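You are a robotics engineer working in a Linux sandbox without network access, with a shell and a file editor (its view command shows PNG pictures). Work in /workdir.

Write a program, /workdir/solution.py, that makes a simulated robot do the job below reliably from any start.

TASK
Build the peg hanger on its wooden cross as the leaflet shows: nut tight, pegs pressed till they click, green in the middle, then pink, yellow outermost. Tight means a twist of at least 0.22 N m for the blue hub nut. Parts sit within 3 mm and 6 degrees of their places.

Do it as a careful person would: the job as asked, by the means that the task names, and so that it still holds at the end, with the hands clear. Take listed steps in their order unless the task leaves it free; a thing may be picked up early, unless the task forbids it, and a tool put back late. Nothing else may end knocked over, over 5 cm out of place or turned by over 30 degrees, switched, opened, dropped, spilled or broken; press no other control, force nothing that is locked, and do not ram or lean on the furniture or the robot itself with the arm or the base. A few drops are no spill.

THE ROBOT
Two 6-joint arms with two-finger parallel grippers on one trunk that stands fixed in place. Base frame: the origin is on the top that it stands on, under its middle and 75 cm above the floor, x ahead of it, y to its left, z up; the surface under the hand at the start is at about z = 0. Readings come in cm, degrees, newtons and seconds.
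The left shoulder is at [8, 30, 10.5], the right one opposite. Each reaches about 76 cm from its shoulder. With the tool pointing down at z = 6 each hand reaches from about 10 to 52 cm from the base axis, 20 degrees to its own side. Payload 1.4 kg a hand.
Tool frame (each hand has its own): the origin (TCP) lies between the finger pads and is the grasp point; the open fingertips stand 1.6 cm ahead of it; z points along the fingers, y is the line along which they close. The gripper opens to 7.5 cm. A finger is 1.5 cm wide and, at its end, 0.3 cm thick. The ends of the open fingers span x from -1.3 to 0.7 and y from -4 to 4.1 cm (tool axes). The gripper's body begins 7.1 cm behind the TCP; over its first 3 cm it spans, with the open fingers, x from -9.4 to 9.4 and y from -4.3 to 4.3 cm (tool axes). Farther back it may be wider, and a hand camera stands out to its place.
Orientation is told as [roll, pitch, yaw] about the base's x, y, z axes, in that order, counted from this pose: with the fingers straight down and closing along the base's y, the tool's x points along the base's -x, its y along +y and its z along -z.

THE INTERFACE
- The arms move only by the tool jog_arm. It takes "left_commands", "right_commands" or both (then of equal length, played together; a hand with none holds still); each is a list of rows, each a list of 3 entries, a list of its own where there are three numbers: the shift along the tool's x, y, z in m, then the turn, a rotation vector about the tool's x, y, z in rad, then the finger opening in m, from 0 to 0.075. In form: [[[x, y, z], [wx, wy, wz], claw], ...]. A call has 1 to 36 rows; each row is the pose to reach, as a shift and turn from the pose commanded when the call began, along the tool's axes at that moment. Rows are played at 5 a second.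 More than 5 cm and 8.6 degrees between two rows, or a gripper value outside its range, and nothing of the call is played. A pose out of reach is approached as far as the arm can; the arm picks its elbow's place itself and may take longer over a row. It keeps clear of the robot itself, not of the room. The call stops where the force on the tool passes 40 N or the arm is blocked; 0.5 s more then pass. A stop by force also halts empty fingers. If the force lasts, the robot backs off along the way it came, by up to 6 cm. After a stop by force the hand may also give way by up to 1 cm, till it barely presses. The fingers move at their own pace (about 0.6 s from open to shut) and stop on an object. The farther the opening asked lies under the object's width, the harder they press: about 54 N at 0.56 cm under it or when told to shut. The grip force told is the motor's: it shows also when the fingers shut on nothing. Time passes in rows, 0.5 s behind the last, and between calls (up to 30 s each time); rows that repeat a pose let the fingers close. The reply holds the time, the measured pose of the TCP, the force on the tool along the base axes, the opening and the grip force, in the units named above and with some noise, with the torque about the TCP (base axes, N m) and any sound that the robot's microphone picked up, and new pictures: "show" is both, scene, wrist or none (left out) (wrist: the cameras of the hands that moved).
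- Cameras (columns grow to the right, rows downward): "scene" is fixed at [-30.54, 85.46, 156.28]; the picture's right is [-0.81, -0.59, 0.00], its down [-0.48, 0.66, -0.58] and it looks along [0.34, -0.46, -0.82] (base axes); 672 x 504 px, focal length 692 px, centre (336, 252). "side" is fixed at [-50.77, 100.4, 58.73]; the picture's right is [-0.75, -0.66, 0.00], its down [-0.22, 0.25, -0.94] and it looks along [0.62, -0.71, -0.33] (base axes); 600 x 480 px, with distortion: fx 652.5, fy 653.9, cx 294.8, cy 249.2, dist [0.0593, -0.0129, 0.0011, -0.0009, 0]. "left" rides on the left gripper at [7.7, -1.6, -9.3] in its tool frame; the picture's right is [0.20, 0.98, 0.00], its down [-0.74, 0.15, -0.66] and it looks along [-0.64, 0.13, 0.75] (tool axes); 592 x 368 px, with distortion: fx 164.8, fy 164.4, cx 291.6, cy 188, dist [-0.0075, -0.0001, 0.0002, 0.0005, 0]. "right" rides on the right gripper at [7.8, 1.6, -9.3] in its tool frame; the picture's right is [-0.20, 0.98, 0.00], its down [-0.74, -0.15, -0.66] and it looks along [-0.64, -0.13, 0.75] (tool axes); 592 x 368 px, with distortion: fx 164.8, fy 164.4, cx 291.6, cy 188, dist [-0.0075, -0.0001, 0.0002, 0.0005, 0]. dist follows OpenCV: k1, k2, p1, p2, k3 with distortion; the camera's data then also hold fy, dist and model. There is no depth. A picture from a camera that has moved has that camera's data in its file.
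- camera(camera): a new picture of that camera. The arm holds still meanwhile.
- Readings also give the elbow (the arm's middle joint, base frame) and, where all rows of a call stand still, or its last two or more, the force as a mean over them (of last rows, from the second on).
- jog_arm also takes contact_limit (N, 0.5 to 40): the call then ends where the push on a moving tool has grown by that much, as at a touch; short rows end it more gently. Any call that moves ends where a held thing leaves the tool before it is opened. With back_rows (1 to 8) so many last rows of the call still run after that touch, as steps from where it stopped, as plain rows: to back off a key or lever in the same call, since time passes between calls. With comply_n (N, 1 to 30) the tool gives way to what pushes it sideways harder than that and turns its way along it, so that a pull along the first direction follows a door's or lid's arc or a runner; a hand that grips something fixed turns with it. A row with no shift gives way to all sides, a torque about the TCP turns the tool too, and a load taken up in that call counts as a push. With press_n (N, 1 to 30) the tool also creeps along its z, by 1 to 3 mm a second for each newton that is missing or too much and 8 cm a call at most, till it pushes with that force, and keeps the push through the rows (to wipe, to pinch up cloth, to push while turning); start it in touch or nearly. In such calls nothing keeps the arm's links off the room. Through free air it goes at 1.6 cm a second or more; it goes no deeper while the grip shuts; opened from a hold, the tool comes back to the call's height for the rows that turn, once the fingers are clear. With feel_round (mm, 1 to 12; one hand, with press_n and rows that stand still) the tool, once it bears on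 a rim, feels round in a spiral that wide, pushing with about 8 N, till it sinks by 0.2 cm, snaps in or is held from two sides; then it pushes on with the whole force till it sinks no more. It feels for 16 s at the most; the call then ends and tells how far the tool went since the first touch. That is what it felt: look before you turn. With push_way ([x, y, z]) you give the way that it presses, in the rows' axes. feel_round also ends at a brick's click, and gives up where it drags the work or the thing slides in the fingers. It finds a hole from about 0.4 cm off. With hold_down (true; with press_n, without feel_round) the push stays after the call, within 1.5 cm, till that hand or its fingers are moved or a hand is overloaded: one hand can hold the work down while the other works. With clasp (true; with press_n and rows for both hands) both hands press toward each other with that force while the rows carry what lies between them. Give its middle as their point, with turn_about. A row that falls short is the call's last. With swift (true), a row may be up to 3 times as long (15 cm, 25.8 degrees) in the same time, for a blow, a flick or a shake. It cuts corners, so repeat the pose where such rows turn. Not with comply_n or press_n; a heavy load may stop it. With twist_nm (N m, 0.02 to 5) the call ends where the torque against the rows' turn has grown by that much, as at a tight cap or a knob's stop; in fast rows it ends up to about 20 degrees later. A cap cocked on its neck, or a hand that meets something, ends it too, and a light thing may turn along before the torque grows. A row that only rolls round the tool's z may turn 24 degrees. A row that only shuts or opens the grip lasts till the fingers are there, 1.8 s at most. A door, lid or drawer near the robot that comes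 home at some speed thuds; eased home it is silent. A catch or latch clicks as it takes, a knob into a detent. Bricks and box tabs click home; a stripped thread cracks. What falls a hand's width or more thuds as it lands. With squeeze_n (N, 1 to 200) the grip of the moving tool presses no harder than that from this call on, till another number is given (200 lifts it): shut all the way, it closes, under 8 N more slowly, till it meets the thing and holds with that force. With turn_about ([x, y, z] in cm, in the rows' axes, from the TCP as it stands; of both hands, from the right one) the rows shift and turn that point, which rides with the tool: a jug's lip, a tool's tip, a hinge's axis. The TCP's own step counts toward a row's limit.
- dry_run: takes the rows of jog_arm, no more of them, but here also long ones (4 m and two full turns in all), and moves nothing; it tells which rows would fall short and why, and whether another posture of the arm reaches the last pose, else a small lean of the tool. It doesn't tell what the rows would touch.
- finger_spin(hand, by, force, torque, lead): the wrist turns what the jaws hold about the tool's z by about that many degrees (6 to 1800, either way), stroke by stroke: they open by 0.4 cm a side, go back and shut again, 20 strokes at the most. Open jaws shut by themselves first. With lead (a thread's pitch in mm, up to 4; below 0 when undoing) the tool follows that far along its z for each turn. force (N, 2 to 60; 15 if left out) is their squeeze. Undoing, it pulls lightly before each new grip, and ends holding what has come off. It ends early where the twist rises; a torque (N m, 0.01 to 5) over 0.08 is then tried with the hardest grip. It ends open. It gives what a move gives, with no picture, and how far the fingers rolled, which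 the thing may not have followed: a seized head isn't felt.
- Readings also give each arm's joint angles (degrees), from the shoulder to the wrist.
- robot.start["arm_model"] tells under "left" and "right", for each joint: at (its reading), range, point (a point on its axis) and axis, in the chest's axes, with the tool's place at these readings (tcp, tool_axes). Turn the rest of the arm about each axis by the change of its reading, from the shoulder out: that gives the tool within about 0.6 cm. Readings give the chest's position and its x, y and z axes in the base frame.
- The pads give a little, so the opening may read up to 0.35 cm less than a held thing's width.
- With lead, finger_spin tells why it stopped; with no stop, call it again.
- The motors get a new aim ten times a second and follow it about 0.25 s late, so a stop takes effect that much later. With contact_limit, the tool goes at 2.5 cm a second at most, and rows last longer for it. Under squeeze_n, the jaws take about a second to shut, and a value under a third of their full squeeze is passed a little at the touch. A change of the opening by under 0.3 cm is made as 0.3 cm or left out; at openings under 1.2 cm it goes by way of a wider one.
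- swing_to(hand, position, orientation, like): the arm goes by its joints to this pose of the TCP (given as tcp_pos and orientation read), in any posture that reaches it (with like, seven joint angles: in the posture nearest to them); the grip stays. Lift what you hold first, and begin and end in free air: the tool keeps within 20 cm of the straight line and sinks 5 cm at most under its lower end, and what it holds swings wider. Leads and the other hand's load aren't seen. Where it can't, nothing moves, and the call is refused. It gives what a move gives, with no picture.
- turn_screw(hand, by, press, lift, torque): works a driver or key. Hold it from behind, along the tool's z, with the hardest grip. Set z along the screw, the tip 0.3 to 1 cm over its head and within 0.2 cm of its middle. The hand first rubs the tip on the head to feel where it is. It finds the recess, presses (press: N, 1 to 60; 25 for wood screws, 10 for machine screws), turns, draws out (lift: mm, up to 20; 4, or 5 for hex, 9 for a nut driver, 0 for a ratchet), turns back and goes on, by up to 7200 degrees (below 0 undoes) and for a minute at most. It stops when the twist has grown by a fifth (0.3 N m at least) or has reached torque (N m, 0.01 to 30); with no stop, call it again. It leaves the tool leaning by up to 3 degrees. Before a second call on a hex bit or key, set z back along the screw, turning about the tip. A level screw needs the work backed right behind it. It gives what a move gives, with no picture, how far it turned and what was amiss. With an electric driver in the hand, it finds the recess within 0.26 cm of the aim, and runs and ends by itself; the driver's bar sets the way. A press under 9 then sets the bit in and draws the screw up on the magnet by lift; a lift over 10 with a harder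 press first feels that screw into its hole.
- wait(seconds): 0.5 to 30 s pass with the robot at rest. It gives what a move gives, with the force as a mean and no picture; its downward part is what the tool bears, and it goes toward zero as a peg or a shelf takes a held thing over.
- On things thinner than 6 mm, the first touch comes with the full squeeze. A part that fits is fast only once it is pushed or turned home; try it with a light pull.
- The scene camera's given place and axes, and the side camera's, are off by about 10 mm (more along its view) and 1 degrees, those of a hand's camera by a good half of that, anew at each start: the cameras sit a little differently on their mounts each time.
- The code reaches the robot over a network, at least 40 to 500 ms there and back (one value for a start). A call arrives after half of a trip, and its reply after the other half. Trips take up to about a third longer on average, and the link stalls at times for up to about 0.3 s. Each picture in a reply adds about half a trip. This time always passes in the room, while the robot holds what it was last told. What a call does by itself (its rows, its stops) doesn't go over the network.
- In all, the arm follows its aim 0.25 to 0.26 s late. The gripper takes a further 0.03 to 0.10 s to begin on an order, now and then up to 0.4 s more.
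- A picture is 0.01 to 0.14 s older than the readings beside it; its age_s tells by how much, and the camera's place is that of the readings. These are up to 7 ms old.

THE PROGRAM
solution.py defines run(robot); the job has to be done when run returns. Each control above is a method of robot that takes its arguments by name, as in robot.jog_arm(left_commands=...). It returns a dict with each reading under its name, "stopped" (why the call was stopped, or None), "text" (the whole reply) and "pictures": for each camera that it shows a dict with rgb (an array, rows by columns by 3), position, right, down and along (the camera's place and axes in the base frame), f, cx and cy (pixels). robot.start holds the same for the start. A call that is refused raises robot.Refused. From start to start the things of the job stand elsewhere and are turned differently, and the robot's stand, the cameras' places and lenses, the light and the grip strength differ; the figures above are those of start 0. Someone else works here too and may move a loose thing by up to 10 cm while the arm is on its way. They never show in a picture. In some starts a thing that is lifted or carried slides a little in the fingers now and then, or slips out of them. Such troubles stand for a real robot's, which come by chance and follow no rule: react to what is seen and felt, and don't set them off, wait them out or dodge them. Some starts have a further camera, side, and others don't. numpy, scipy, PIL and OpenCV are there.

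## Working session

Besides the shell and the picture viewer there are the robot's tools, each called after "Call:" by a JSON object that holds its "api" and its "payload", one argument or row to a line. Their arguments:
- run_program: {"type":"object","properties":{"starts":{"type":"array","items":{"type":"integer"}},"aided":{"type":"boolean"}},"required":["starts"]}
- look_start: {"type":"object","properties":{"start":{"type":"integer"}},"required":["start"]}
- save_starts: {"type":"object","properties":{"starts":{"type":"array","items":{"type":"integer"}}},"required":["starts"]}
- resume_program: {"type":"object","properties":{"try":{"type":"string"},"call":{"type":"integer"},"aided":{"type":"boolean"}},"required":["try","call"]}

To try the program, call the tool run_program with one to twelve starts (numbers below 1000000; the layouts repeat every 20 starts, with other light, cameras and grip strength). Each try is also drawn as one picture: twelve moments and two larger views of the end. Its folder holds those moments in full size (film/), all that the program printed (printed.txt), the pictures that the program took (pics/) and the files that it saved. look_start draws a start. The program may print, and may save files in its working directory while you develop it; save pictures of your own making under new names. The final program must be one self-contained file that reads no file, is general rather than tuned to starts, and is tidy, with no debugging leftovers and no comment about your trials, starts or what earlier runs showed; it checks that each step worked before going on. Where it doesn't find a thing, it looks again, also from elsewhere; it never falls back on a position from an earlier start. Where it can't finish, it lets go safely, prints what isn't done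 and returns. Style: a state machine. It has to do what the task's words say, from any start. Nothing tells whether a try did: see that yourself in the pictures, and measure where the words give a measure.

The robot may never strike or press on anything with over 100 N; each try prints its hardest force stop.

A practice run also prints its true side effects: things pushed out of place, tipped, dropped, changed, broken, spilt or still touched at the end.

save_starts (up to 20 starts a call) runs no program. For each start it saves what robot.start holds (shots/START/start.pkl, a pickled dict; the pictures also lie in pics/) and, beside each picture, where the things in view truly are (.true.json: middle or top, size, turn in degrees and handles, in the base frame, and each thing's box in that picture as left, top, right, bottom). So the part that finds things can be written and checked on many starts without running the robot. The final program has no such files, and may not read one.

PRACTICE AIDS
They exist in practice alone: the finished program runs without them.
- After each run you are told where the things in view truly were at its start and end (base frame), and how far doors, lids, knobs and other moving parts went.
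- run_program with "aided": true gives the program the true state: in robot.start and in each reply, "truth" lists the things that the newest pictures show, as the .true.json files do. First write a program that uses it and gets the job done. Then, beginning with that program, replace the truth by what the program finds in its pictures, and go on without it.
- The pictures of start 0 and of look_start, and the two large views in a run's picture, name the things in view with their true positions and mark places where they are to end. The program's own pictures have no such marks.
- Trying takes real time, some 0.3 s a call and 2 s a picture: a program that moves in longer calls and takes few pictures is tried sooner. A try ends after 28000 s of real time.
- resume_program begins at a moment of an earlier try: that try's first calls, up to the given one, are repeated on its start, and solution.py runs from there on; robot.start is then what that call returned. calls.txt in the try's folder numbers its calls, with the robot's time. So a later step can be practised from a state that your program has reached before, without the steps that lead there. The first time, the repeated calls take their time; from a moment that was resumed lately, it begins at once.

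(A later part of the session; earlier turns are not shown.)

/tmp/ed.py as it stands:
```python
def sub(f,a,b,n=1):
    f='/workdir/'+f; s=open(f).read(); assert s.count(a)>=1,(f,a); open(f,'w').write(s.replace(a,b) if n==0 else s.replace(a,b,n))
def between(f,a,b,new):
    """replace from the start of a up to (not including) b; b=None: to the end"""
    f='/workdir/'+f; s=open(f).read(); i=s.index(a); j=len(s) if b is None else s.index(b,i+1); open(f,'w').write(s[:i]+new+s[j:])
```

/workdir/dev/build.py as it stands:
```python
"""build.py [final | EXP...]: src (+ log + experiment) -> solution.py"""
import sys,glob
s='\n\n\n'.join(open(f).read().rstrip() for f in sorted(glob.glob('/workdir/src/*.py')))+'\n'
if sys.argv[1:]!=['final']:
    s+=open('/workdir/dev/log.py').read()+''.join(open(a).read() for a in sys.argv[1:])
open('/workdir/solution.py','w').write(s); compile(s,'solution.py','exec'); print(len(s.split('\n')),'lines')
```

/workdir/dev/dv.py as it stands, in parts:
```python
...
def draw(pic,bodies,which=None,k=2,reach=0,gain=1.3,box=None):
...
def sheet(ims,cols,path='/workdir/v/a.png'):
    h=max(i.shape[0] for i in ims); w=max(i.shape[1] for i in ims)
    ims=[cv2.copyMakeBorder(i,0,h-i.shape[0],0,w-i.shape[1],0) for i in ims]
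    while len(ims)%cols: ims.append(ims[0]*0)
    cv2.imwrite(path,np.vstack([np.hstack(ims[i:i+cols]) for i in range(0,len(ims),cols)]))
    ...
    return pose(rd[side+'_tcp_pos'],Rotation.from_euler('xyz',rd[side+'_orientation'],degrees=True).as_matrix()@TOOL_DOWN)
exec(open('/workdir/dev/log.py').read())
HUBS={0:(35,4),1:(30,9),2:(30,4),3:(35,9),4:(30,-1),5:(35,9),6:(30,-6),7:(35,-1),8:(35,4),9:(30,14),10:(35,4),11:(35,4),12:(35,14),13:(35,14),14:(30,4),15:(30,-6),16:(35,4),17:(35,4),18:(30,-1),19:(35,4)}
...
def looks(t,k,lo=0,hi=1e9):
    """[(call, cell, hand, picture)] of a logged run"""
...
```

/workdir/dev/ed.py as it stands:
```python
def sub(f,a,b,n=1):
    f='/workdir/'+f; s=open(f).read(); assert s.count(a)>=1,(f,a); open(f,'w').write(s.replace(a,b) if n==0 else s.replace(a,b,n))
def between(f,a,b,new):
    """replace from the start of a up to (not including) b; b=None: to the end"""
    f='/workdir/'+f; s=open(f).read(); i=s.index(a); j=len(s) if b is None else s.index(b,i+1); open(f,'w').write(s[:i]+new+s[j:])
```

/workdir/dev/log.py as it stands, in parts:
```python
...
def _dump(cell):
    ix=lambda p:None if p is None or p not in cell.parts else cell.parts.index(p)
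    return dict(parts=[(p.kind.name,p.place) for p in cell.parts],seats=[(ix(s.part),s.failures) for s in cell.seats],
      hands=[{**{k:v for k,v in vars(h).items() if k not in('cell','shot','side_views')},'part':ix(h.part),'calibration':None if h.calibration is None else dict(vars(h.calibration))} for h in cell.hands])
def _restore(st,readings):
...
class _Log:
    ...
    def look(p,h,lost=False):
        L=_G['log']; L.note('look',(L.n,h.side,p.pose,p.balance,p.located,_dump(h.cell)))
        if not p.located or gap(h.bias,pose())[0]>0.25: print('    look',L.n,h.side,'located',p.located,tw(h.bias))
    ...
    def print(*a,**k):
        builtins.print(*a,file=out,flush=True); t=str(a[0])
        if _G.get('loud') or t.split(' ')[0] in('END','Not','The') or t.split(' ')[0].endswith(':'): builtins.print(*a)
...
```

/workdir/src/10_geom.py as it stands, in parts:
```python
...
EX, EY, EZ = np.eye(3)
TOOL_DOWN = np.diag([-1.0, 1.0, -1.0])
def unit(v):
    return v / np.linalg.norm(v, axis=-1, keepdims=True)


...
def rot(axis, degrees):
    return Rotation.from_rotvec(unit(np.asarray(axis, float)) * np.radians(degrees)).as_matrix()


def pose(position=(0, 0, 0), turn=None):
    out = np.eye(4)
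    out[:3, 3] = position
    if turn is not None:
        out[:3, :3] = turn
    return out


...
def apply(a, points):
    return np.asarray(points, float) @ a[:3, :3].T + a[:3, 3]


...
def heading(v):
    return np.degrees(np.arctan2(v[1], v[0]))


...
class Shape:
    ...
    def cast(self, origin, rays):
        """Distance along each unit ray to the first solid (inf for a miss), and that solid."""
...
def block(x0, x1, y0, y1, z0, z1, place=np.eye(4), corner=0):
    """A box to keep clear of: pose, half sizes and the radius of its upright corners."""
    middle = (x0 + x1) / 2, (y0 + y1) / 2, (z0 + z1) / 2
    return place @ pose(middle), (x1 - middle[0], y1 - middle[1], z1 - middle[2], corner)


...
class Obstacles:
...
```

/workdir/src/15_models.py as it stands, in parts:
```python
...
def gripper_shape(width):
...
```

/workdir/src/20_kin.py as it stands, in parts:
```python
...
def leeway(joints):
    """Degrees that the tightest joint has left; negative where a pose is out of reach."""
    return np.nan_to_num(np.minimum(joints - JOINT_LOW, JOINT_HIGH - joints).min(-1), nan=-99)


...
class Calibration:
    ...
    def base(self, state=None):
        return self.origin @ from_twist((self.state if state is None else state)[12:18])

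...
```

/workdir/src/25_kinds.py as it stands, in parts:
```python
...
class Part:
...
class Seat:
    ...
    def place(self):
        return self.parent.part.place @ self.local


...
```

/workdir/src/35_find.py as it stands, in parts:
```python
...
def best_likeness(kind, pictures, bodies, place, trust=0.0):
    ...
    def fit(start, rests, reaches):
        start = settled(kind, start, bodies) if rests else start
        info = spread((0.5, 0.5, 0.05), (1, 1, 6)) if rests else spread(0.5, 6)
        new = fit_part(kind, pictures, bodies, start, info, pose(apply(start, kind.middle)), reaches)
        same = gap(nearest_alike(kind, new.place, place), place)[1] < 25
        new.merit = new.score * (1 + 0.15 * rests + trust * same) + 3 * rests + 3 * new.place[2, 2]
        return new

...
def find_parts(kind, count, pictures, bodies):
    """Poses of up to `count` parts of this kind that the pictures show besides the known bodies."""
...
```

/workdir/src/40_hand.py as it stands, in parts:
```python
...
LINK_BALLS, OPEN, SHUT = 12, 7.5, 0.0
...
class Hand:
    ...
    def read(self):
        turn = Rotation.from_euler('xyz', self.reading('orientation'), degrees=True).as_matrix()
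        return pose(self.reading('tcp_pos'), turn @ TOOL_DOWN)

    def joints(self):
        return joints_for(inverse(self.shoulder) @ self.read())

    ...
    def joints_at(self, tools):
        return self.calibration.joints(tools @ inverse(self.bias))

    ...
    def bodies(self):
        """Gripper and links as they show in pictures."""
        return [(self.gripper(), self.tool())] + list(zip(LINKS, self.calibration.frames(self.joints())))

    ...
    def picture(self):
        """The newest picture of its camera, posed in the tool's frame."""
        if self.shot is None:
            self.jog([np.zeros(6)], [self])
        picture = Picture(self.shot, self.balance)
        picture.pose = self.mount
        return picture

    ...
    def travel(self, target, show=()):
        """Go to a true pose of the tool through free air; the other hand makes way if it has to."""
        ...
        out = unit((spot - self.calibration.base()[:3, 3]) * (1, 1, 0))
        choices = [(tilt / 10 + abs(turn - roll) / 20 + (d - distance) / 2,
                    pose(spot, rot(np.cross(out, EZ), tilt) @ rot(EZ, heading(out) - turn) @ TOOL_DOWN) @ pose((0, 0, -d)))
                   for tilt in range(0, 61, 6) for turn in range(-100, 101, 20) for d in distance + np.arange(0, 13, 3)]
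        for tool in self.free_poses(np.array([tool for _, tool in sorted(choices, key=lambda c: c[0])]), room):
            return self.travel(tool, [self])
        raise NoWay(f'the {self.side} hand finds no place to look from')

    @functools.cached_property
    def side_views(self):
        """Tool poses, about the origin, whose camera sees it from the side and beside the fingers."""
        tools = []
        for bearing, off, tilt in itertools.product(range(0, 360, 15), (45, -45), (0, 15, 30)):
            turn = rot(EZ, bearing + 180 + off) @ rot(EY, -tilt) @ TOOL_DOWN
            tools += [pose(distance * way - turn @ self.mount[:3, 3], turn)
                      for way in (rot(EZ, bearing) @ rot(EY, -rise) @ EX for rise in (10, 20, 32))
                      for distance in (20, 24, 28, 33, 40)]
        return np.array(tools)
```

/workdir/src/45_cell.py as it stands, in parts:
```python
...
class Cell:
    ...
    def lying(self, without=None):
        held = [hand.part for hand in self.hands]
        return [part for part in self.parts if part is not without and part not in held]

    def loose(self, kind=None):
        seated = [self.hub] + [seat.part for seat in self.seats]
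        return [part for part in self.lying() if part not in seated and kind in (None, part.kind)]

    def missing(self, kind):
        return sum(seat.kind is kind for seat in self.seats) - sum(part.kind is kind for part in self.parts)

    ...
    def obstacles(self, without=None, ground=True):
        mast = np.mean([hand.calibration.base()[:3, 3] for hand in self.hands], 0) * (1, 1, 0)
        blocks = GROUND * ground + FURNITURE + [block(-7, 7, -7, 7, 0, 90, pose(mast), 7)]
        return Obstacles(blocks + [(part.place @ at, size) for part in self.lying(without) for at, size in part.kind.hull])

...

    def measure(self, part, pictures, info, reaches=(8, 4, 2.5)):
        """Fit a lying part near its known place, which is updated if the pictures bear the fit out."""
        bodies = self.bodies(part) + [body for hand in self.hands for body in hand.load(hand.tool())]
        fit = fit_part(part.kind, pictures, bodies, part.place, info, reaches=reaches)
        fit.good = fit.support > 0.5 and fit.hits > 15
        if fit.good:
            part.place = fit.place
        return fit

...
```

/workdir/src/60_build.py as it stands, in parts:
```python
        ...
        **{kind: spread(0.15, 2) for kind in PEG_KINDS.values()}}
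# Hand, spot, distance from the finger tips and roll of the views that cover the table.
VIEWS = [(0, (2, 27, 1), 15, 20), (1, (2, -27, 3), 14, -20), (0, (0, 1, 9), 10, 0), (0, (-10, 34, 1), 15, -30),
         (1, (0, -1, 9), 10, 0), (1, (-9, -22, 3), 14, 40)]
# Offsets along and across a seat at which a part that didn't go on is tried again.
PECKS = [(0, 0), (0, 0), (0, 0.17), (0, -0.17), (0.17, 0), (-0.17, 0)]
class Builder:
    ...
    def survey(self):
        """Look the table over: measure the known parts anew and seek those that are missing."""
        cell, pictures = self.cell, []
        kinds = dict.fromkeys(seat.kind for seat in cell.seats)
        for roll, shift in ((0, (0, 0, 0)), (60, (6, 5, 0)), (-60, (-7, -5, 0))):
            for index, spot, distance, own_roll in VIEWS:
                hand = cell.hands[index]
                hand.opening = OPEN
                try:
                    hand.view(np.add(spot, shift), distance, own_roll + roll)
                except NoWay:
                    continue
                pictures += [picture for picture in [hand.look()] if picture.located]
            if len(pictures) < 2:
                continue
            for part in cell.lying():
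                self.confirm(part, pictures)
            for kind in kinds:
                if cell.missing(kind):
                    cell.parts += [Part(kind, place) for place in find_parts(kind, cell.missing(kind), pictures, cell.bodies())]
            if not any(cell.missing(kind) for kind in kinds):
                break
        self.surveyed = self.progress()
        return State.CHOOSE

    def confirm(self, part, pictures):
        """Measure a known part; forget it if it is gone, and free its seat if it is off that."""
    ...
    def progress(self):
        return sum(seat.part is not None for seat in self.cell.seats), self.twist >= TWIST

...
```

```bash
cd /workdir; python - <<'E'
exec(open('/workdir/dev/ed.py').read())
sub('src/35_find.py',"new.merit = new.score * (1 + 0.15 * rests + trust * same) + 3 * rests + 3 * new.place[2, 2]",
 "new.merit = (new.score + 10) * (1 + 0.15 * rests + trust * same + 0.2 * min(new.place[2, 2], 0))")
sub('src/40_hand.py','''    @functools.cached_property
    def side_views(self):''','''    def coverage(self, tools, spots):
        """How well (0 to 1) its camera sees each spot from each pose, and along which lines."""
        cameras = tools @ self.mount
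        lines = spots - cameras[:, None, :3, 3]
        rays = unit(lines) @ cameras[:, :3, :3]
        shown = (np.abs(rays[..., :2]) < rays[..., 2:] * (1.55, 0.97)).all(-1)
        shown[shown] = np.isinf(gripper_shape(OPEN).cast(self.mount[:3, 3], rays[shown] @ self.mount[:3, :3].T)[0])
        return shown * np.clip((55 - np.linalg.norm(lines, axis=2)) / 30, 0, 1), unit(lines)

    @functools.cached_property
    def overviews(self):
        """Tool poses that it reaches well above its half of the table."""
        tools = []
        for x, y, z in itertools.product((-16, -10, -4, 2, 8), range(8, 45, 6), (15, 20)):
            at = np.array([x, y if self.side == 'left' else -y, z + 4 * (y < 15)])
            out = (at - self.calibration.base()[:3, 3]) * (1, 1, 0)
            tools += [pose(at, rot(np.cross(out, EZ), lean) @ rot(EZ, heading(out) + roll) @ TOOL_DOWN)
                      for lean in (-12, 0, 15, 30) for roll in (-75, -35, 0, 35, 75)]
        return np.array(tools)[leeway(self.joints_at(np.array(tools))) > 5]

    @functools.cached_property
    def side_views(self):''')
sub('src/45_cell.py','''    def measure(self, part, pictures''','''    def look_around(self, spots, count, taken):
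        """Pictures from the views that add most to what those in the list `taken` show of the spots."""
        views = [(hand, tool) for hand in self.hands for tool in hand.overviews]
        quality, lines = (np.concatenate(a) for a in zip(*(hand.coverage(hand.overviews, spots) for hand in self.hands)))
        gain, pictures = quality.copy(), []
        for k in range(len(taken) + count):
            if k == len(taken):
                taken.append(gain.sum(1).argmax())
            likeness = np.exp(((lines * lines[taken[k]]).sum(2) - 1) / 0.1)
            gain *= 1 - quality[taken[k]] * (0.5 + 0.5 * likeness)
        for hand, tool in (views[k] for k in sorted(taken[-count:], key=lambda k: views[k][1][1, 3])):
            hand.opening = OPEN
            try:
                hand.travel(tool, [hand])
            except NoWay:
                continue
            pictures.append(hand.look())
        return [picture for picture in pictures if picture.located]

    def measure(self, part, pictures''')
sub('src/45_cell.py','''        return Obstacles(blocks + [(part.place''','''        if self.parts == [self.hub]:
            blocks.append(block(-14, 14, -36, 46, 0, 7.7))
        return Obstacles(blocks + [(part.place''')
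between('src/60_build.py','# Hand, spot, distance','# Offsets along','''# Spots on the table, and once more those where the kit is laid out.
TABLE_SPOTS = np.array([(x, y, 1.5) for x in range(-18, 19, 6) for y in range(-42, 48, 5)]
                       + [(x, y, 1.5) for x in range(-15, 16, 5) for y in range(15, 46, 5)]
                       + [(x, y, 4.5) for x in range(-8, 9, 4) for y in range(-32, -17, 3)])
''')
between('src/60_build.py','''        cell, pictures = self.cell, []
        kinds''','        self.surveyed = self.progress()','''        cell, pictures, taken = self.cell, [], []
        kinds = dict.fromkeys(seat.kind for seat in cell.seats)
        for _ in range(4):
            if any(cell.missing(kind) for kind in kinds):
                pictures = pictures[-8:] + cell.look_around(TABLE_SPOTS, 5 if taken else 8, taken)
            else:
                spots = [apply(part.place, part.kind.core[::4]) for part in cell.parts[1:] if part not in cell.loose()]
                pictures += cell.look_around(np.vstack(spots or [TABLE_SPOTS]), 4, taken)
            if len(pictures) < 2:
                continue
            for part in cell.lying():
                self.confirm(part, pictures)
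            for kind in kinds:
                if cell.missing(kind):
                    cell.parts += [Part(kind, place) for place in find_parts(kind, cell.missing(kind), pictures, cell.bodies())]
            if not any(cell.missing(kind) for kind in kinds):
                break
''')
sub('dev/log.py',"('cell','shot','side_views')","('cell','shot','side_views','overviews')")
E
export OMP_NUM_THREADS=1; python dev/build.py dev/s1.py; (python dev/mock.py 6 > /tmp/o1 2>&1 &); python dev/mock.py 13 > /tmp/o2 2>&1; sleep 3; tail -n 3 /tmp/o1 /tmp/o2
cat > /tmp/a.py <<'E'
exec(open('/workdir/dev/dv.py').read())
rundir=lambda t,k:'/tmp/mock/%d'%k
L=looks(9,6,4,12)[:8]+looks(9,13,4,12)[:8]
ims=[draw(p,[],[],0.66,0,1.1) for n,c,h,p in L]
for n,c,h,p in L: print(n,h.side,h.tool()[:3,3],h.joints().round())
sheet(ims,4)
E
python /tmp/a.py
```

```text
2019 lines
==> /tmp/o1 <==
      yellow peg [  6.51 -18.99   4.51] y89.1 t0.2 | off [0.01 0.01 0.01] y-90 t0 
END t=28 calls=11 cpu=54 rss=271 setbacks=0.0
robot s 28.000000000000004 real 57.90134835243225

==> /tmp/o2 <==
      yellow peg [  6.51 -18.99   4.51] y89.8 t0.3 | off [0.01 0.01 0.01] y-90 t0 
END t=34 calls=11 cpu=55 rss=272 setbacks=0.0
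robot s 34.2 real 57.02424120903015
4 right [  1.94 -26.03  15.  ] [  4.   1.  98.  81.  -0. -66.]
5 right [ -4.   -19.99  15.  ] [ 11.  -5. 104.  81.   0.  -0.]
6 right [-15.98 -19.98  15.01] [ 26. -58. 129.  79.   0.  -1.]
7 right [ 1.99 -8.01 19.01] [23. -2. 93. 74.  2. 66.]
8 left [-10.    20.03  15.01] [-43.  -5. 103.  81.   0. -29.]
9 left [ 2.01 20.01 14.99] [-23.  -3. 103.  65.  -2. -67.]
10 left [-16.01  32.03  15.06] [-26. -58. 129.  79.  -0.   0.]
11 left [ 1.99 37.99 15.02] [-4.  1. 98. 81. -0. 66.]
4 right [ -9.91 -38.05  14.97] [ 36. -40. 131.  60.  -9. -58.]
5 right [-10.03 -25.99  14.99] [39.  6. 93. 81.  0. 30.]
6 right [  8.   -25.99  15.  ] [ 32.  21.  76.  69.  -2. -69.]
7 right [  2.   -20.    15.01] [34. 21. 73. 70.  1. 32.]
8 left [-9.99 19.99 15.  ] [  6.  -9. 107.  82.   0.  29.]
9 left [ 8.   20.   14.99] [ 13.  12.  87.  66.  -2. -68.]
10 left [-10.    37.98  14.99] [41.  7. 91. 82.  0. 67.]
11 left [ 7.99 38.01 15.  ] [25. 25. 69. 71.  2. 69.]
```

View /workdir/v/a.png

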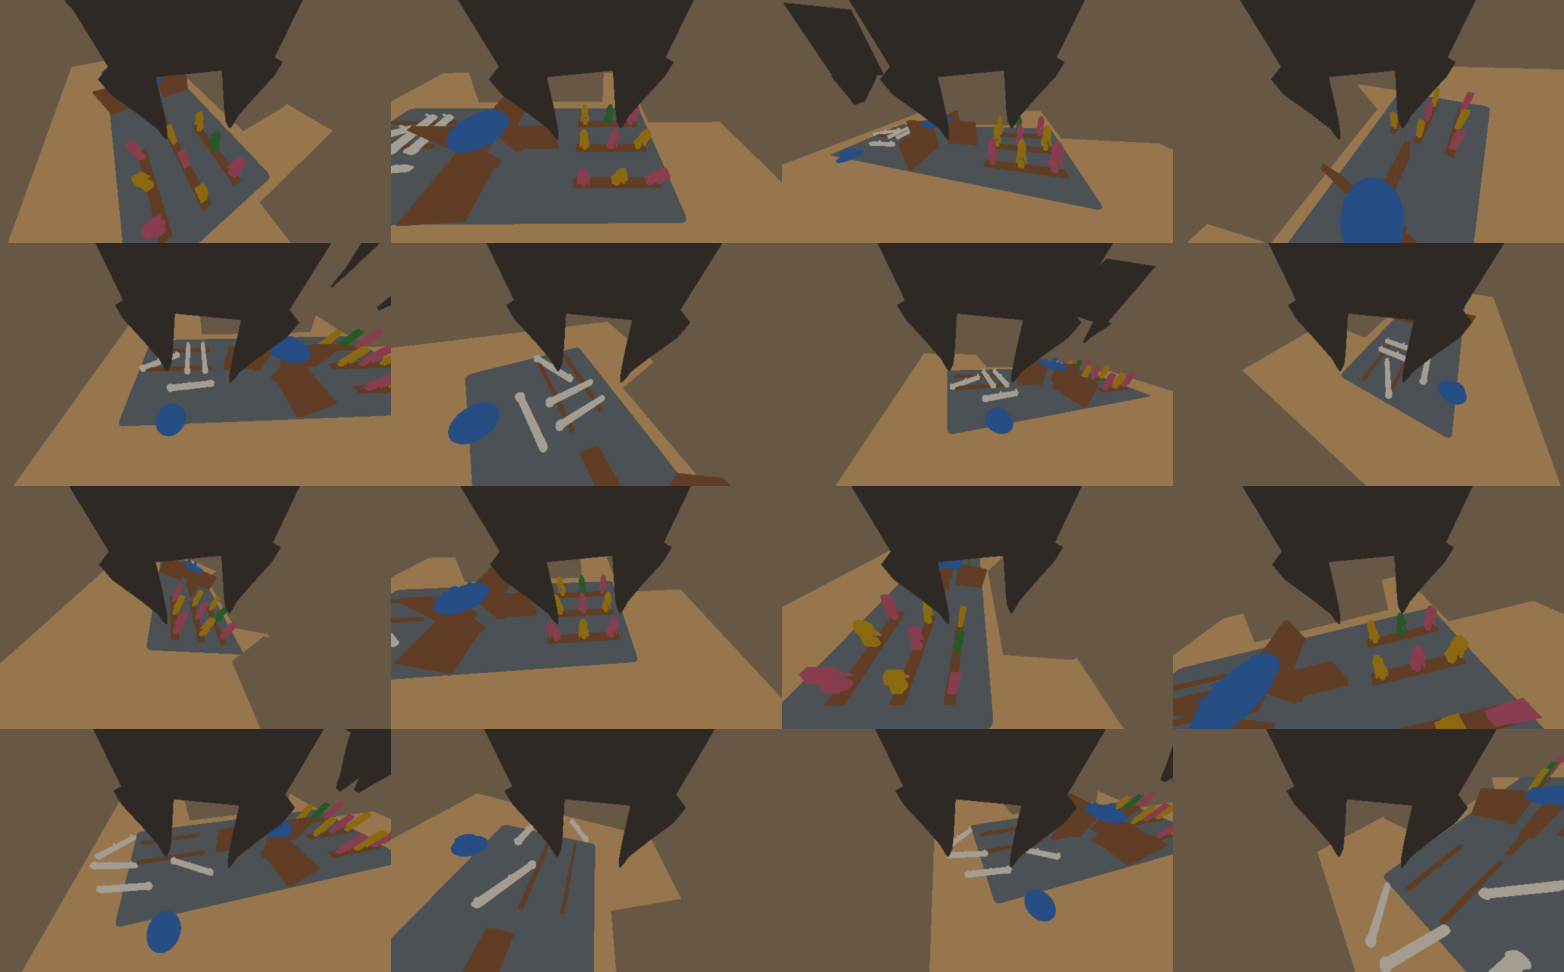

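```bash
cd /workdir; python dev/build.py
```

```text
2017 lines
```

Call:
{"api": "run_program", "payload": {
  "starts": [0,4,6,7,12,13],
  "aided": true
}}

```text
start 0: the program ran to its end; ended at 422 s after 166 calls; force stops 0; side effects: hanger arm is still touched; picture: runs/010_start0/film.png
truly, at the start (base frame, cm): white hanger arm middle [23.5, 37.0, 1.8], turned 17.0 degrees; white hanger arm middle [44.4, 22.4, 2.4], turned 170.0 degrees; white hanger arm middle [38.2, 31.0, 2.7], turned 0.0 degrees; white hanger arm middle [28.2, 24.8, 1.8], turned 97.0 degrees; blue hub nut middle [39.2, 45.8, 1.5], turned -36.0 degrees; green hanger peg middle [41.5, -21.0, 4.5], turned -90.0 degrees; pink hanger peg middle [27.5, -15.0, 4.5], turned -90.0 degrees; pink hanger peg middle [27.5, -27.0, 4.5], turned -90.0 degrees; pink hanger peg middle [34.5, -21.0, 4.5], turned -90.0 degrees; pink hanger peg middle [41.5, -27.0, 4.5], turned -90.0 degrees; yellow hanger peg middle [27.5, -21.0, 4.5], turned -90.0 degrees; yellow hanger peg middle [34.5, -15.0, 4.5], turned -90.0 degrees; yellow hanger peg middle [34.5, -27.0, 4.5], turned -90.0 degrees; yellow hanger peg middle [41.5, -15.0, 4.5], turned -90.0 degrees; blue hanger hub middle [35.0, 4.0, 5.9], turned -90.0 degrees; pale blue wash basin middle [58.0, -48.7, 5.0], turned -90.0 degrees
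truly, at the end (base frame, cm): white hanger arm middle [23.6, 37.0, 1.8], turned 17.0 degrees; white hanger arm middle [44.4, 22.4, 2.4], turned 170.0 degrees; white hanger arm middle [42.2, 4.1, 13.1], turned 0.0 degrees; white hanger arm middle [28.2, 24.8, 1.8], turned 97.0 degrees; blue hub nut middle [39.2, 45.8, 1.5], turned -36.0 degrees; green hanger peg middle [41.5, -21.0, 4.5], turned -90.0 degrees; pink hanger peg middle [27.5, -15.0, 4.5], turned -90.0 degrees; pink hanger peg middle [27.5, -27.0, 4.5], turned -90.0 degrees; pink hanger peg middle [34.5, -21.0, 4.5], turned -90.0 degrees; pink hanger peg middle [41.5, -27.0, 4.5], turned -90.0 degrees; yellow hanger peg middle [27.5, -21.0, 4.5], turned -90.0 degrees; yellow hanger peg middle [34.5, -15.0, 4.5], turned -90.0 degrees; yellow hanger peg middle [34.5, -27.0, 4.5], turned -90.0 degrees; yellow hanger peg middle [41.5, -15.0, 4.5], turned -90.0 degrees; blue hanger hub middle [35.0, 4.0, 5.9], turned -90.0 degrees; peg hanger board middle [35.0, 4.0, 4.1], turned -90.0 degrees
ALIGN: the white arm is not seen in the fingers
CARRY: the white arm is not seen in the fingers
ALIGN: the white arm is not seen in the fingers
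CARRY: the white arm is not seen in the fingers
ALIGN: the white arm is not seen in the fingers
ALIGN: the white arm is not seen in the fingers
ALIGN: the white arm is not seen in the fingers
ALIGN: the white arm is not seen in the fingers
ALIGN: the white arm is not seen in the fingers
CARRY: the white arm is not seen in the fingers
ALIGN: the white arm is not seen in the fingers
PRESS: the white arm is not seen in the fingers
CARRY: the white arm is not seen in the fingers
CARRY: the white arm is not seen in the fingers
CARRY: the white arm is not seen in the fingers
ALIGN: the white arm is not seen in the fingers
ALIGN: the white arm is not seen in the fingers
CARRY: the white arm is not seen in the fingers
CARRY: the white arm is not seen in the fingers
PRESS: the white arm is not seen in the fingers
ALIGN: the white arm is not seen in the fingers
ALIGN: the white arm is not seen in the fingers
ALIGN: the white arm is not seen in the fingers
PRESS: the white arm is not seen in the fingers
CARRY: the white arm is not seen in the fingers
ALIGN: the white arm is not seen in the fingers
ALIGN: the white arm is not seen in the fingers
ALIGN: the white arm is not seen in the fingers
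CARRY: the white arm is not seen in the fingers
ALIGN: the white arm is not seen in the fingers
ALIGN: the white arm is not seen in the fingers
FINISH: the white arm is not seen in the fingers
FINISH: the white arm is not seen in the fingers
FINISH: the white arm is not seen in the fingers
Not done: a white arm is not on; a white arm is not on; a white arm is not on; a white arm is not on; a blue nut is not on; a green peg is not on; a pink peg is not on; a pink peg is not on; a pink peg is not on; a pink peg is not on; a yellow peg is not on; a yellow peg is not on; a yellow peg is not on; a yellow peg is not on; the nut is not tight
END t=422 calls=166 cpu=183 rss=272 setbacks=31.0

start 4: the program ran to its end; ended at 307 s after 102 calls; force stops 0; side effects: hanger arm is still touched; picture: runs/010_start4/film.png
truly, at the start (base frame, cm): white hanger arm middle [33.2, 17.0, 2.7], turned 0.0 degrees; white hanger arm middle [14.5, 31.1, 0.7], turned 92.0 degrees; white hanger arm middle [33.2, 26.0, 2.7], turned 0.0 degrees; white hanger arm middle [33.0, 34.5, 1.8], turned 12.0 degrees; blue hub nut middle [20.1, 17.3, 2.3], turned 55.0 degrees; green hanger peg middle [36.5, -26.0, 4.5], turned -90.0 degrees; pink hanger peg middle [22.5, -20.0, 4.5], turned -90.0 degrees; pink hanger peg middle [22.5, -32.0, 4.5], turned -90.0 degrees; pink hanger peg middle [29.5, -26.0, 4.5], turned -90.0 degrees; pink hanger peg middle [36.5, -32.0, 4.5], turned -90.0 degrees; yellow hanger peg middle [22.5, -26.0, 4.5], turned -90.0 degrees; yellow hanger peg middle [29.5, -20.0, 4.5], turned -90.0 degrees; yellow hanger peg middle [29.5, -32.0, 4.5], turned -90.0 degrees; yellow hanger peg middle [36.5, -20.0, 4.5], turned -90.0 degrees;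 pale blue wash basin middle [53.0, -53.7, 5.0], turned -90.0 degrees; small orange t-shirt middle [52.9, -54.6, 3.6], its own corners (two of the hem, then the upper outer ends) [[61.5, -53.2, 0.6], [53.7, -55.0, 0.5], [48.1, -44.7, 0.5], [58.6, -62.0, 0.5]], the middle of its top edge [43.9, -51.8, 0.6], 21% lying open
truly, at the end (base frame, cm): white hanger arm middle [33.2, 17.0, 2.7], turned 0.0 degrees; white hanger arm middle [14.5, 31.1, 0.7], turned 92.0 degrees; white hanger arm middle [37.1, -0.9, 13.5], turned 0.0 degrees; white hanger arm middle [38.1, -10.6, 1.8], turned -90.0 degrees; blue hub nut middle [20.1, 17.3, 2.3], turned 55.0 degrees; green hanger peg middle [36.5, -26.0, 4.5], turned -90.0 degrees; pink hanger peg middle [22.5, -20.0, 4.5], turned -90.0 degrees; pink hanger peg middle [22.5, -32.0, 4.5], turned -90.0 degrees; pink hanger peg middle [29.5, -26.0, 4.5], turned -90.0 degrees; pink hanger peg middle [36.5, -32.0, 4.5], turned -90.0 degrees; yellow hanger peg middle [22.5, -26.0, 4.5], turned -90.0 degrees; yellow hanger peg middle [29.5, -20.0, 4.5], turned -90.0 degrees; yellow hanger peg middle [29.5, -32.0, 4.5], turned -90.0 degrees; yellow hanger peg middle [36.5, -20.0, 4.5], turned -90.0 degrees; blue hanger hub middle [30.0, -1.0, 5.9], turned -90.0 degrees; peg hanger board middle [30.0, -1.0, 4.1], turned -90.0 degrees
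CARRY: the white arm is not seen in the fingers
CARRY: the white arm is not seen in the fingers
CARRY: the white arm is not seen in the fingers
CARRY: the white arm is not seen in the fingers
CARRY: the white arm is not seen in the fingers
CARRY: the white arm is not seen in the fingers
CARRY: the white arm is not seen in the fingers
CARRY: the white arm is not seen in the fingers
CARRY: the white arm is not seen in the fingers
CARRY: the white arm is not seen in the fingers
CARRY: the white arm is not seen in the fingers
CARRY: the white arm is not seen in the fingers
CARRY: the white arm is not seen in the fingers
CARRY: the white arm is not seen in the fingers
CARRY: the white arm is not seen in the fingers
CARRY: the white arm is not seen in the fingers
CARRY: the white arm is not seen in the fingers
CARRY: the white arm is not seen in the fingers
CARRY: the white arm is not seen in the fingers
CARRY: the white arm is not seen in the fingers
CARRY: the white arm is not seen in the fingers
CARRY: the white arm is not seen in the fingers
CARRY: the white arm is not seen in the fingers
CARRY: the white arm is not seen in the fingers
CARRY: the white arm is not seen in the fingers
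CARRY: the white arm is not seen in the fingers
CARRY: the white arm is not seen in the fingers
CARRY: the white arm is not seen in the fingers
CARRY: the white arm is not seen in the fingers
CARRY: the white arm is not seen in the fingers
FINISH: the white arm is not seen in the fingers
FINISH: the white arm is not seen in the fingers
FINISH: the white arm is not seen in the fingers
Not done: a white arm is not on; a white arm is not on; a white arm is not on; a white arm is not on; a blue nut is not on; a green peg is not on; a pink peg is not on; a pink peg is not on; a pink peg is not on; a pink peg is not on; a yellow peg is not on; a yellow peg is not on; a yellow peg is not on; a yellow peg is not on; the nut is not tight
END t=307 calls=102 cpu=126 rss=275 setbacks=30.3

start 6: the program ran to its end; ended at 550 s after 145 calls; force stops 0; side effects: hanger arm is still touched; picture: runs/010_start6/film.png
truly, at the start (base frame, cm): white hanger arm middle [33.2, 12.0, 2.7], turned 0.0 degrees; white hanger arm middle [33.2, 16.5, 2.7], turned 0.0 degrees; white hanger arm middle [24.7, 15.6, 1.8], turned -85.0 degrees; white hanger arm middle [32.2, 23.9, 2.3], turned -62.0 degrees; blue hub nut middle [17.9, 19.5, 2.3], turned 111.0 degrees; green hanger peg middle [36.5, -31.0, 4.5], turned -90.0 degrees; pink hanger peg middle [22.5, -25.0, 4.5], turned -90.0 degrees; pink hanger peg middle [22.5, -37.0, 4.5], turned -90.0 degrees; pink hanger peg middle [29.5, -31.0, 4.5], turned -90.0 degrees; pink hanger peg middle [36.5, -37.0, 4.5], turned -90.0 degrees; yellow hanger peg middle [22.5, -31.0, 4.5], turned -90.0 degrees; yellow hanger peg middle [29.5, -25.0, 4.5], turned -90.0 degrees; yellow hanger peg middle [29.5, -37.0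, 4.5], turned -90.0 degrees; yellow hanger peg middle [36.5, -25.0, 4.5], turned -90.0 degrees; blue hanger hub middle [30.0, -6.0, 5.9], turned -90.0 degrees; peg hanger board middle [30.0, -6.0, 4.1], turned -90.0 degrees
truly, at the end (base frame, cm): white hanger arm middle [37.2, -6.1, 9.3], turned -1.0 degrees; white hanger arm middle [37.1, -5.9, 12.7], turned 0.0 degrees; white hanger arm middle [24.7, 15.6, 1.8], turned -85.0 degrees; white hanger arm middle [19.9, 2.5, 1.8], turned -90.0 degrees; blue hub nut middle [17.9, 19.5, 2.3], turned 111.0 degrees; green hanger peg middle [36.5, -31.0, 4.5], turned -90.0 degrees; pink hanger peg middle [22.5, -25.0, 4.5], turned -90.0 degrees; pink hanger peg middle [22.5, -37.0, 4.5], turned -90.0 degrees; pink hanger peg middle [29.5, -31.0, 4.5], turned -90.0 degrees; pink hanger peg middle [36.5, -37.0, 4.5], turned -90.0 degrees; yellow hanger peg middle [22.5, -31.0, 4.5], turned -90.0 degrees; yellow hanger peg middle [28.4, -21.1, 1.9], turned 115.0 degrees; yellow hanger peg middle [29.5, -37.0, 4.5], turned -90.0 degrees; yellow hanger peg middle [36.5, -25.0, 4.5], turned -90.0 degrees; blue hanger hub middle [30.0, -6.0, 5.9], turned -90.0 degrees; peg hanger board middle [30.0, -6.0, 4.1], turned -90.0 degrees
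truly, parts that move: clothes peg jaw turns from 0 (shut) to 18 (open) degrees: -0 at the start, -0 to -0 on the way, -0 at the end
FETCH: a white arm nearby has moved
CARRY: the white arm is not seen in the fingers
SET_DOWN: the right hand finds no clear way
CARRY: the white arm is not seen in the fingers
CARRY: the white arm is not seen in the fingers
CARRY: the white arm is not seen in the fingers
CARRY: the white arm is not seen in the fingers
CARRY: the white arm is not seen in the fingers
CARRY: the white arm is not seen in the fingers
CARRY: the white arm is not seen in the fingers
CARRY: the white arm is not seen in the fingers
CARRY: the white arm is not seen in the fingers
CARRY: the white arm is not seen in the fingers
CARRY: the white arm is not seen in the fingers
CARRY: the white arm is not seen in the fingers
CARRY: the white arm is not seen in the fingers
CARRY: the white arm is not seen in the fingers
CARRY: the white arm is not seen in the fingers
CARRY: the white arm is not seen in the fingers
CARRY: the white arm is not seen in the fingers
CARRY: the white arm is not seen in the fingers
CARRY: the white arm is not seen in the fingers
CARRY: the white arm is not seen in the fingers
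CARRY: the white arm is not seen in the fingers
CARRY: the white arm is not seen in the fingers
CARRY: the white arm is not seen in the fingers
CARRY: the white arm is not seen in the fingers
CARRY: the white arm is not seen in the fingers
CARRY: the white arm is not seen in the fingers
CARRY: the white arm is not seen in the fingers
FINISH: the white arm is not seen in the fingers
FINISH: the white arm is not seen in the fingers
FINISH: the white arm is not seen in the fingers
Not done: a white arm is not on; a white arm is not on; a white arm is not on; a white arm is not on; a blue nut is not on; a green peg is not on; a pink peg is not on; a pink peg is not on; a pink peg is not on; a pink peg is not on; a yellow peg is not on; a yellow peg is not on; a yellow peg is not on; a yellow peg is not on; the nut is not tight
END t=549 calls=145 cpu=253 rss=271 setbacks=30.8

start 7: the program ran to its end; ended at 1449 s after 438 calls; force stops 0; side effects: none; picture: runs/010_start7/film.png
truly, at the start (base frame, cm): white hanger arm middle [25.0, 32.4, 1.8], turned -82.0 degrees; white hanger arm middle [39.3, 40.4, 1.0], turned 3.0 degrees; white hanger arm middle [35.2, 36.2, 1.0], turned 0.0 degrees; white hanger arm middle [34.4, 25.9, 2.6], turned -139.0 degrees; blue hub nut middle [20.8, 19.6, 2.1], turned -157.0 degrees; green hanger peg middle [41.5, -26.0, 4.5], turned -90.0 degrees; pink hanger peg middle [27.5, -20.0, 4.5], turned -90.0 degrees; pink hanger peg middle [27.5, -32.0, 4.5], turned -90.0 degrees; pink hanger peg middle [34.5, -26.0, 4.5], turned -90.0 degrees; pink hanger peg middle [41.5, -32.0, 4.5], turned -90.0 degrees; yellow hanger peg middle [27.5, -26.0, 4.5], turned -90.0 degrees; yellow hanger peg middle [34.5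, -20.0, 4.5], turned -90.0 degrees; yellow hanger peg middle [34.5, -32.0, 4.5], turned -90.0 degrees; yellow hanger peg middle [41.5, -20.0, 4.5], turned -90.0 degrees; blue hanger hub middle [35.0, -1.0, 5.9], turned -90.0 degrees; peg hanger board middle [35.0, -1.0, 4.1], turned -90.0 degrees
truly, at the end (base frame, cm): white hanger arm middle [25.0, 32.4, 1.8], turned -82.0 degrees; white hanger arm middle [28.0, -10.5, 1.8], turned -60.0 degrees; white hanger arm middle [35.2, 36.2, 1.0], turned 0.0 degrees; white hanger arm middle [34.3, 25.9, 2.6], turned -138.0 degrees; blue hub nut middle [20.8, 19.6, 2.1], turned -157.0 degrees; green hanger peg middle [41.5, -26.0, 4.5], turned -90.0 degrees; pink hanger peg middle [27.5, -20.0, 4.5], turned -90.0 degrees; pink hanger peg middle [27.5, -32.0, 4.5], turned -90.0 degrees; pink hanger peg middle [34.5, -26.0, 4.5], turned -90.0 degrees; pink hanger peg middle [41.5, -32.0, 4.5], turned -90.0 degrees; yellow hanger peg middle [27.5, -26.0, 4.5], turned -90.0 degrees; yellow hanger peg middle [34.5, -20.0, 4.5], turned -90.0 degrees; yellow hanger peg middle [34.5, -32.0, 4.5], turned -90.0 degrees; yellow hanger peg middle [41.5, -20.0, 4.5], turned -90.0 degrees; clothes peg middle [24.9, -77.9, 11.0], turned -92.0 degrees; clothes peg jaw middle [28.3, -78.0, 11.0], turned to -0.0 degrees (shut 0.0, open 18.0)
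truly, parts that move: clothes peg jaw turns from 0 (shut) to 18 (open) degrees: -0 at the start, -0 to -0 on the way, -0 at the end
CARRY: the white arm is not seen in the fingers
CARRY: the white arm is not seen in the fingers
CARRY: the white arm is not seen in the fingers
CARRY: the white arm is not seen in the fingers
CARRY: the white arm is not seen in the fingers
CARRY: the white arm is not seen in the fingers
CARRY: the white arm is not seen in the fingers
CARRY: the white arm is not seen in the fingers
CARRY: the white arm is not seen in the fingers
CARRY: the white arm is not seen in the fingers
CARRY: the white arm is not seen in the fingers
CARRY: the white arm is not seen in the fingers
CARRY: the white arm is not seen in the fingers
CARRY: the white arm is not seen in the fingers
CARRY: the white arm is not seen in the fingers
CARRY: the white arm is not seen in the fingers
CARRY: the white arm is not seen in the fingers
CARRY: the white arm is not seen in the fingers
CARRY: the white arm is not seen in the fingers
CARRY: the white arm is not seen in the fingers
CARRY: the white arm is not seen in the fingers
CARRY: the white arm is not seen in the fingers
CARRY: the white arm is not seen in the fingers
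CARRY: the white arm is not seen in the fingers
Not done: a white arm is not on; a white arm is not on; a white arm is not on; a white arm is not on; a blue nut is not on; a green peg is not on; a pink peg is not on; a pink peg is not on; a pink peg is not on; a pink peg is not on; a yellow peg is not on; a yellow peg is not on; a yellow peg is not on; a yellow peg is not on; the nut is not tight
END t=1449 calls=438 cpu=373 rss=275 setbacks=31.2

start 12: the program ran to its end; ended at 256 s after 89 calls; force stops 0; side effects: hanger arm is still touched; picture: runs/010_start12/film.png
truly, at the start (base frame, cm): white hanger arm middle [38.2, 32.0, 2.7], turned 0.0 degrees; white hanger arm middle [38.2, 36.5, 2.7], turned 0.0 degrees; white hanger arm middle [31.6, 53.0, 1.0], turned 153.0 degrees; white hanger arm middle [43.2, 49.0, 1.8], turned -49.0 degrees; blue hub nut middle [26.3, 38.5, 2.3], turned -90.0 degrees; green hanger peg middle [41.5, -11.0, 4.5], turned -90.0 degrees; pink hanger peg middle [27.5, -17.0, 4.5], turned -90.0 degrees; pink hanger peg middle [34.5, -11.0, 4.5], turned -90.0 degrees; pink hanger peg middle [41.5, -17.0, 4.5], turned -90.0 degrees; yellow hanger peg middle [27.5, -11.0, 4.5], turned -90.0 degrees; yellow hanger peg middle [34.5, -5.0, 4.5], turned -90.0 degrees; yellow hanger peg middle [34.5, -17.0, 4.5], turned -90.0 degrees; yellow hanger peg middle [41.5, -5.0, 4.5], turned -90.0 degrees; blue hanger hub middle [35.0, 14.0, 5.9], turned -90.0 degrees; peg hanger board middle [35.0, 14.0, 4.1], turned -90.0 degrees; small orange t-shirt middle [57.9, -39.6, 3.6], its own corners (two of the hem, then the upper outer ends) [[66.5, -38.2, 0.6], [58.7, -40.0, 0.5], [53.1, -29.7, 0.5], [63.6,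 -47.0, 0.5]], the middle of its top edge [48.9, -36.8, 0.6], 21% lying open
truly, at the end (base frame, cm): white hanger arm middle [42.2, 14.1, 13.3], turned 0.0 degrees; white hanger arm middle [38.2, 36.5, 2.7], turned 0.0 degrees; white hanger arm middle [31.6, 53.0, 1.0], turned 153.0 degrees; white hanger arm middle [43.2, 49.0, 1.8], turned -49.0 degrees; blue hub nut middle [26.3, 38.5, 2.3], turned -90.0 degrees; green hanger peg middle [41.5, -11.0, 4.5], turned -90.0 degrees; pink hanger peg middle [27.5, -5.0, 4.5], turned -90.0 degrees; pink hanger peg middle [27.5, -17.0, 4.5], turned -90.0 degrees; pink hanger peg middle [34.5, -11.0, 4.5], turned -90.0 degrees; pink hanger peg middle [41.5, -17.0, 4.5], turned -90.0 degrees; yellow hanger peg middle [27.5, -11.0, 4.5], turned -90.0 degrees; yellow hanger peg middle [34.5, -5.0, 4.5], turned -90.0 degrees; yellow hanger peg middle [34.5, -17.0, 4.5], turned -90.0 degrees; yellow hanger peg middle [41.5, -5.0, 4.5], turned -90.0 degrees; blue hanger hub middle [35.0, 14.0, 5.9], turned -90.0 degrees; peg hanger board middle [35.0, 14.0, 4.1], turned -90.0 degrees
CARRY: the white arm is not seen in the fingers
CARRY: the white arm is not seen in the fingers
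CARRY: the white arm is not seen in the fingers
CARRY: the white arm is not seen in the fingers
CARRY: the white arm is not seen in the fingers
CARRY: the white arm is not seen in the fingers
CARRY: the white arm is not seen in the fingers
CARRY: the white arm is not seen in the fingers
CARRY: the white arm is not seen in the fingers
CARRY: the white arm is not seen in the fingers
CARRY: the white arm is not seen in the fingers
CARRY: the white arm is not seen in the fingers
CARRY: the white arm is not seen in the fingers
CARRY: the white arm is not seen in the fingers
CARRY: the white arm is not seen in the fingers
CARRY: the white arm is not seen in the fingers
CARRY: the white arm is not seen in the fingers
CARRY: the white arm is not seen in the fingers
CARRY: the white arm is not seen in the fingers
CARRY: the white arm is not seen in the fingers
CARRY: the white arm is not seen in the fingers
CARRY: the white arm is not seen in the fingers
CARRY: the white arm is not seen in the fingers
CARRY: the white arm is not seen in the fingers
CARRY: the white arm is not seen in the fingers
CARRY: the white arm is not seen in the fingers
CARRY: the white arm is not seen in the fingers
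CARRY: the white arm is not seen in the fingers
CARRY: the white arm is not seen in the fingers
CARRY: the white arm is not seen in the fingers
CARRY: the white arm is not seen in the fingers
FINISH: the white arm is not seen in the fingers
FINISH: the white arm is not seen in the fingers
FINISH: the white arm is not seen in the fingers
Not done: a white arm is not on; a white arm is not on; a white arm is not on; a white arm is not on; a blue nut is not on; a green peg is not on; a pink peg is not on; a pink peg is not on; a pink peg is not on; a pink peg is not on; a yellow peg is not on; a yellow peg is not on; a yellow peg is not on; a yellow peg is not on; the nut is not tight
END t=256 calls=89 cpu=129 rss=272 setbacks=31.0

start 13: the program ran to its end; ended at 1305 s after 455 calls; force stops 0; side effects: none; picture: runs/010_start13/film.png
truly, at the start (base frame, cm): white hanger arm middle [31.2, 34.4, 1.8], turned -121.0 degrees; white hanger arm middle [42.3, 54.2, 1.4], turned -54.0 degrees; white hanger arm middle [35.2, 52.9, 1.8], turned -101.0 degrees; white hanger arm middle [28.8, 48.9, 1.8], turned 83.0 degrees; blue hub nut middle [19.9, 41.0, 2.0], turned -170.0 degrees; green hanger peg middle [41.5, -11.0, 4.5], turned -90.0 degrees; pink hanger peg middle [27.5, -5.0, 4.5], turned -90.0 degrees; pink hanger peg middle [27.5, -17.0, 4.5], turned -90.0 degrees; pink hanger peg middle [34.5, -11.0, 4.5], turned -90.0 degrees; pink hanger peg middle [41.5, -17.0, 4.5], turned -90.0 degrees; yellow hanger peg middle [27.5, -11.0, 4.5], turned -90.0 degrees; yellow hanger peg middle [34.5, -5.0, 4.5], turned -90.0 degrees; yellow hanger peg middle [34.5, -17.0, 4.5], turned -90.0 degrees; yellow hanger peg middle [41.5, -5.0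, 4.5], turned -90.0 degrees; small orange t-shirt middle [57.9, -39.6, 3.6], its own corners (two of the hem, then the upper outer ends) [[66.5, -38.2, 0.6], [58.7, -40.0, 0.5], [53.1, -29.7, 0.5], [63.6, -47.0, 0.5]], the middle of its top edge [48.9, -36.8, 0.6], 21% lying open; pale blue wash basin middle [58.0, -38.7, 5.0], turned -90.0 degrees
truly, at the end (base frame, cm): white hanger arm middle [35.0, 21.2, 9.3], turned 89.0 degrees; white hanger arm middle [28.4, 43.5, 1.8], turned -60.0 degrees; white hanger arm middle [35.4, 52.9, 1.8], turned -102.0 degrees; white hanger arm middle [42.2, 14.0, 9.3], turned -2.0 degrees; blue hub nut middle [19.9, 41.0, 2.0], turned -170.0 degrees; green hanger peg middle [41.5, -11.0, 4.5], turned -90.0 degrees; pink hanger peg middle [27.5, -5.0, 4.5], turned -90.0 degrees; pink hanger peg middle [27.5, -17.0, 4.5], turned -90.0 degrees; pink hanger peg middle [34.5, -11.0, 4.5], turned -90.0 degrees; pink hanger peg middle [41.5, -17.0, 4.5], turned -90.0 degrees; yellow hanger peg middle [27.5, -11.0, 4.5], turned -90.0 degrees; yellow hanger peg middle [34.5, -5.0, 4.5], turned -90.0 degrees; yellow hanger peg middle [34.5, -17.0, 4.5], turned -90.0 degrees; yellow hanger peg middle [41.5, -5.0, 4.5], turned -90.0 degrees; clothes peg middle [24.9, -62.9, 11.0], turned -92.0 degrees; clothes peg jaw middle [23.8, -62.9, 11.0], turned to -0.0 degrees (shut 0.0, open 18.0)
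truly, parts that move: clothes peg jaw turns from 0 (shut) to 18 (open) degrees: -0 at the start, -0 to -0 on the way, -0 at the end
CARRY: the white arm is not seen in the fingers
CARRY: the white arm is not seen in the fingers
CARRY: the white arm is not seen in the fingers
CARRY: the white arm is not seen in the fingers
CARRY: the white arm is not seen in the fingers
CARRY: the white arm is not seen in the fingers
CARRY: the white arm is not seen in the fingers
CARRY: the white arm is not seen in the fingers
CARRY: the white arm is not seen in the fingers
CARRY: the white arm is not seen in the fingers
CARRY: the white arm is not seen in the fingers
CARRY: the white arm is not seen in the fingers
CARRY: the white arm is not seen in the fingers
CARRY: the white arm is not seen in the fingers
CARRY: the white arm is not seen in the fingers
CARRY: the white arm is not seen in the fingers
CARRY: the white arm is not seen in the fingers
CARRY: the white arm is not seen in the fingers
CARRY: the white arm is not seen in the fingers
CARRY: the white arm is not seen in the fingers
CARRY: the white arm is not seen in the fingers
CARRY: the white arm is not seen in the fingers
CARRY: the white arm is not seen in the fingers
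CARRY: the white arm is not seen in the fingers
Not done: a white arm is not on; a white arm is not on; a blue nut is not on; a green peg is not on; a pink peg is not on; a pink peg is not on; a pink peg is not on; a pink peg is not on; a yellow peg is not on; a yellow peg is not on; a yellow peg is not on; a yellow peg is not on; the nut is not tight
END t=1305 calls=455 cpu=255 rss=273 setbacks=31.2
```

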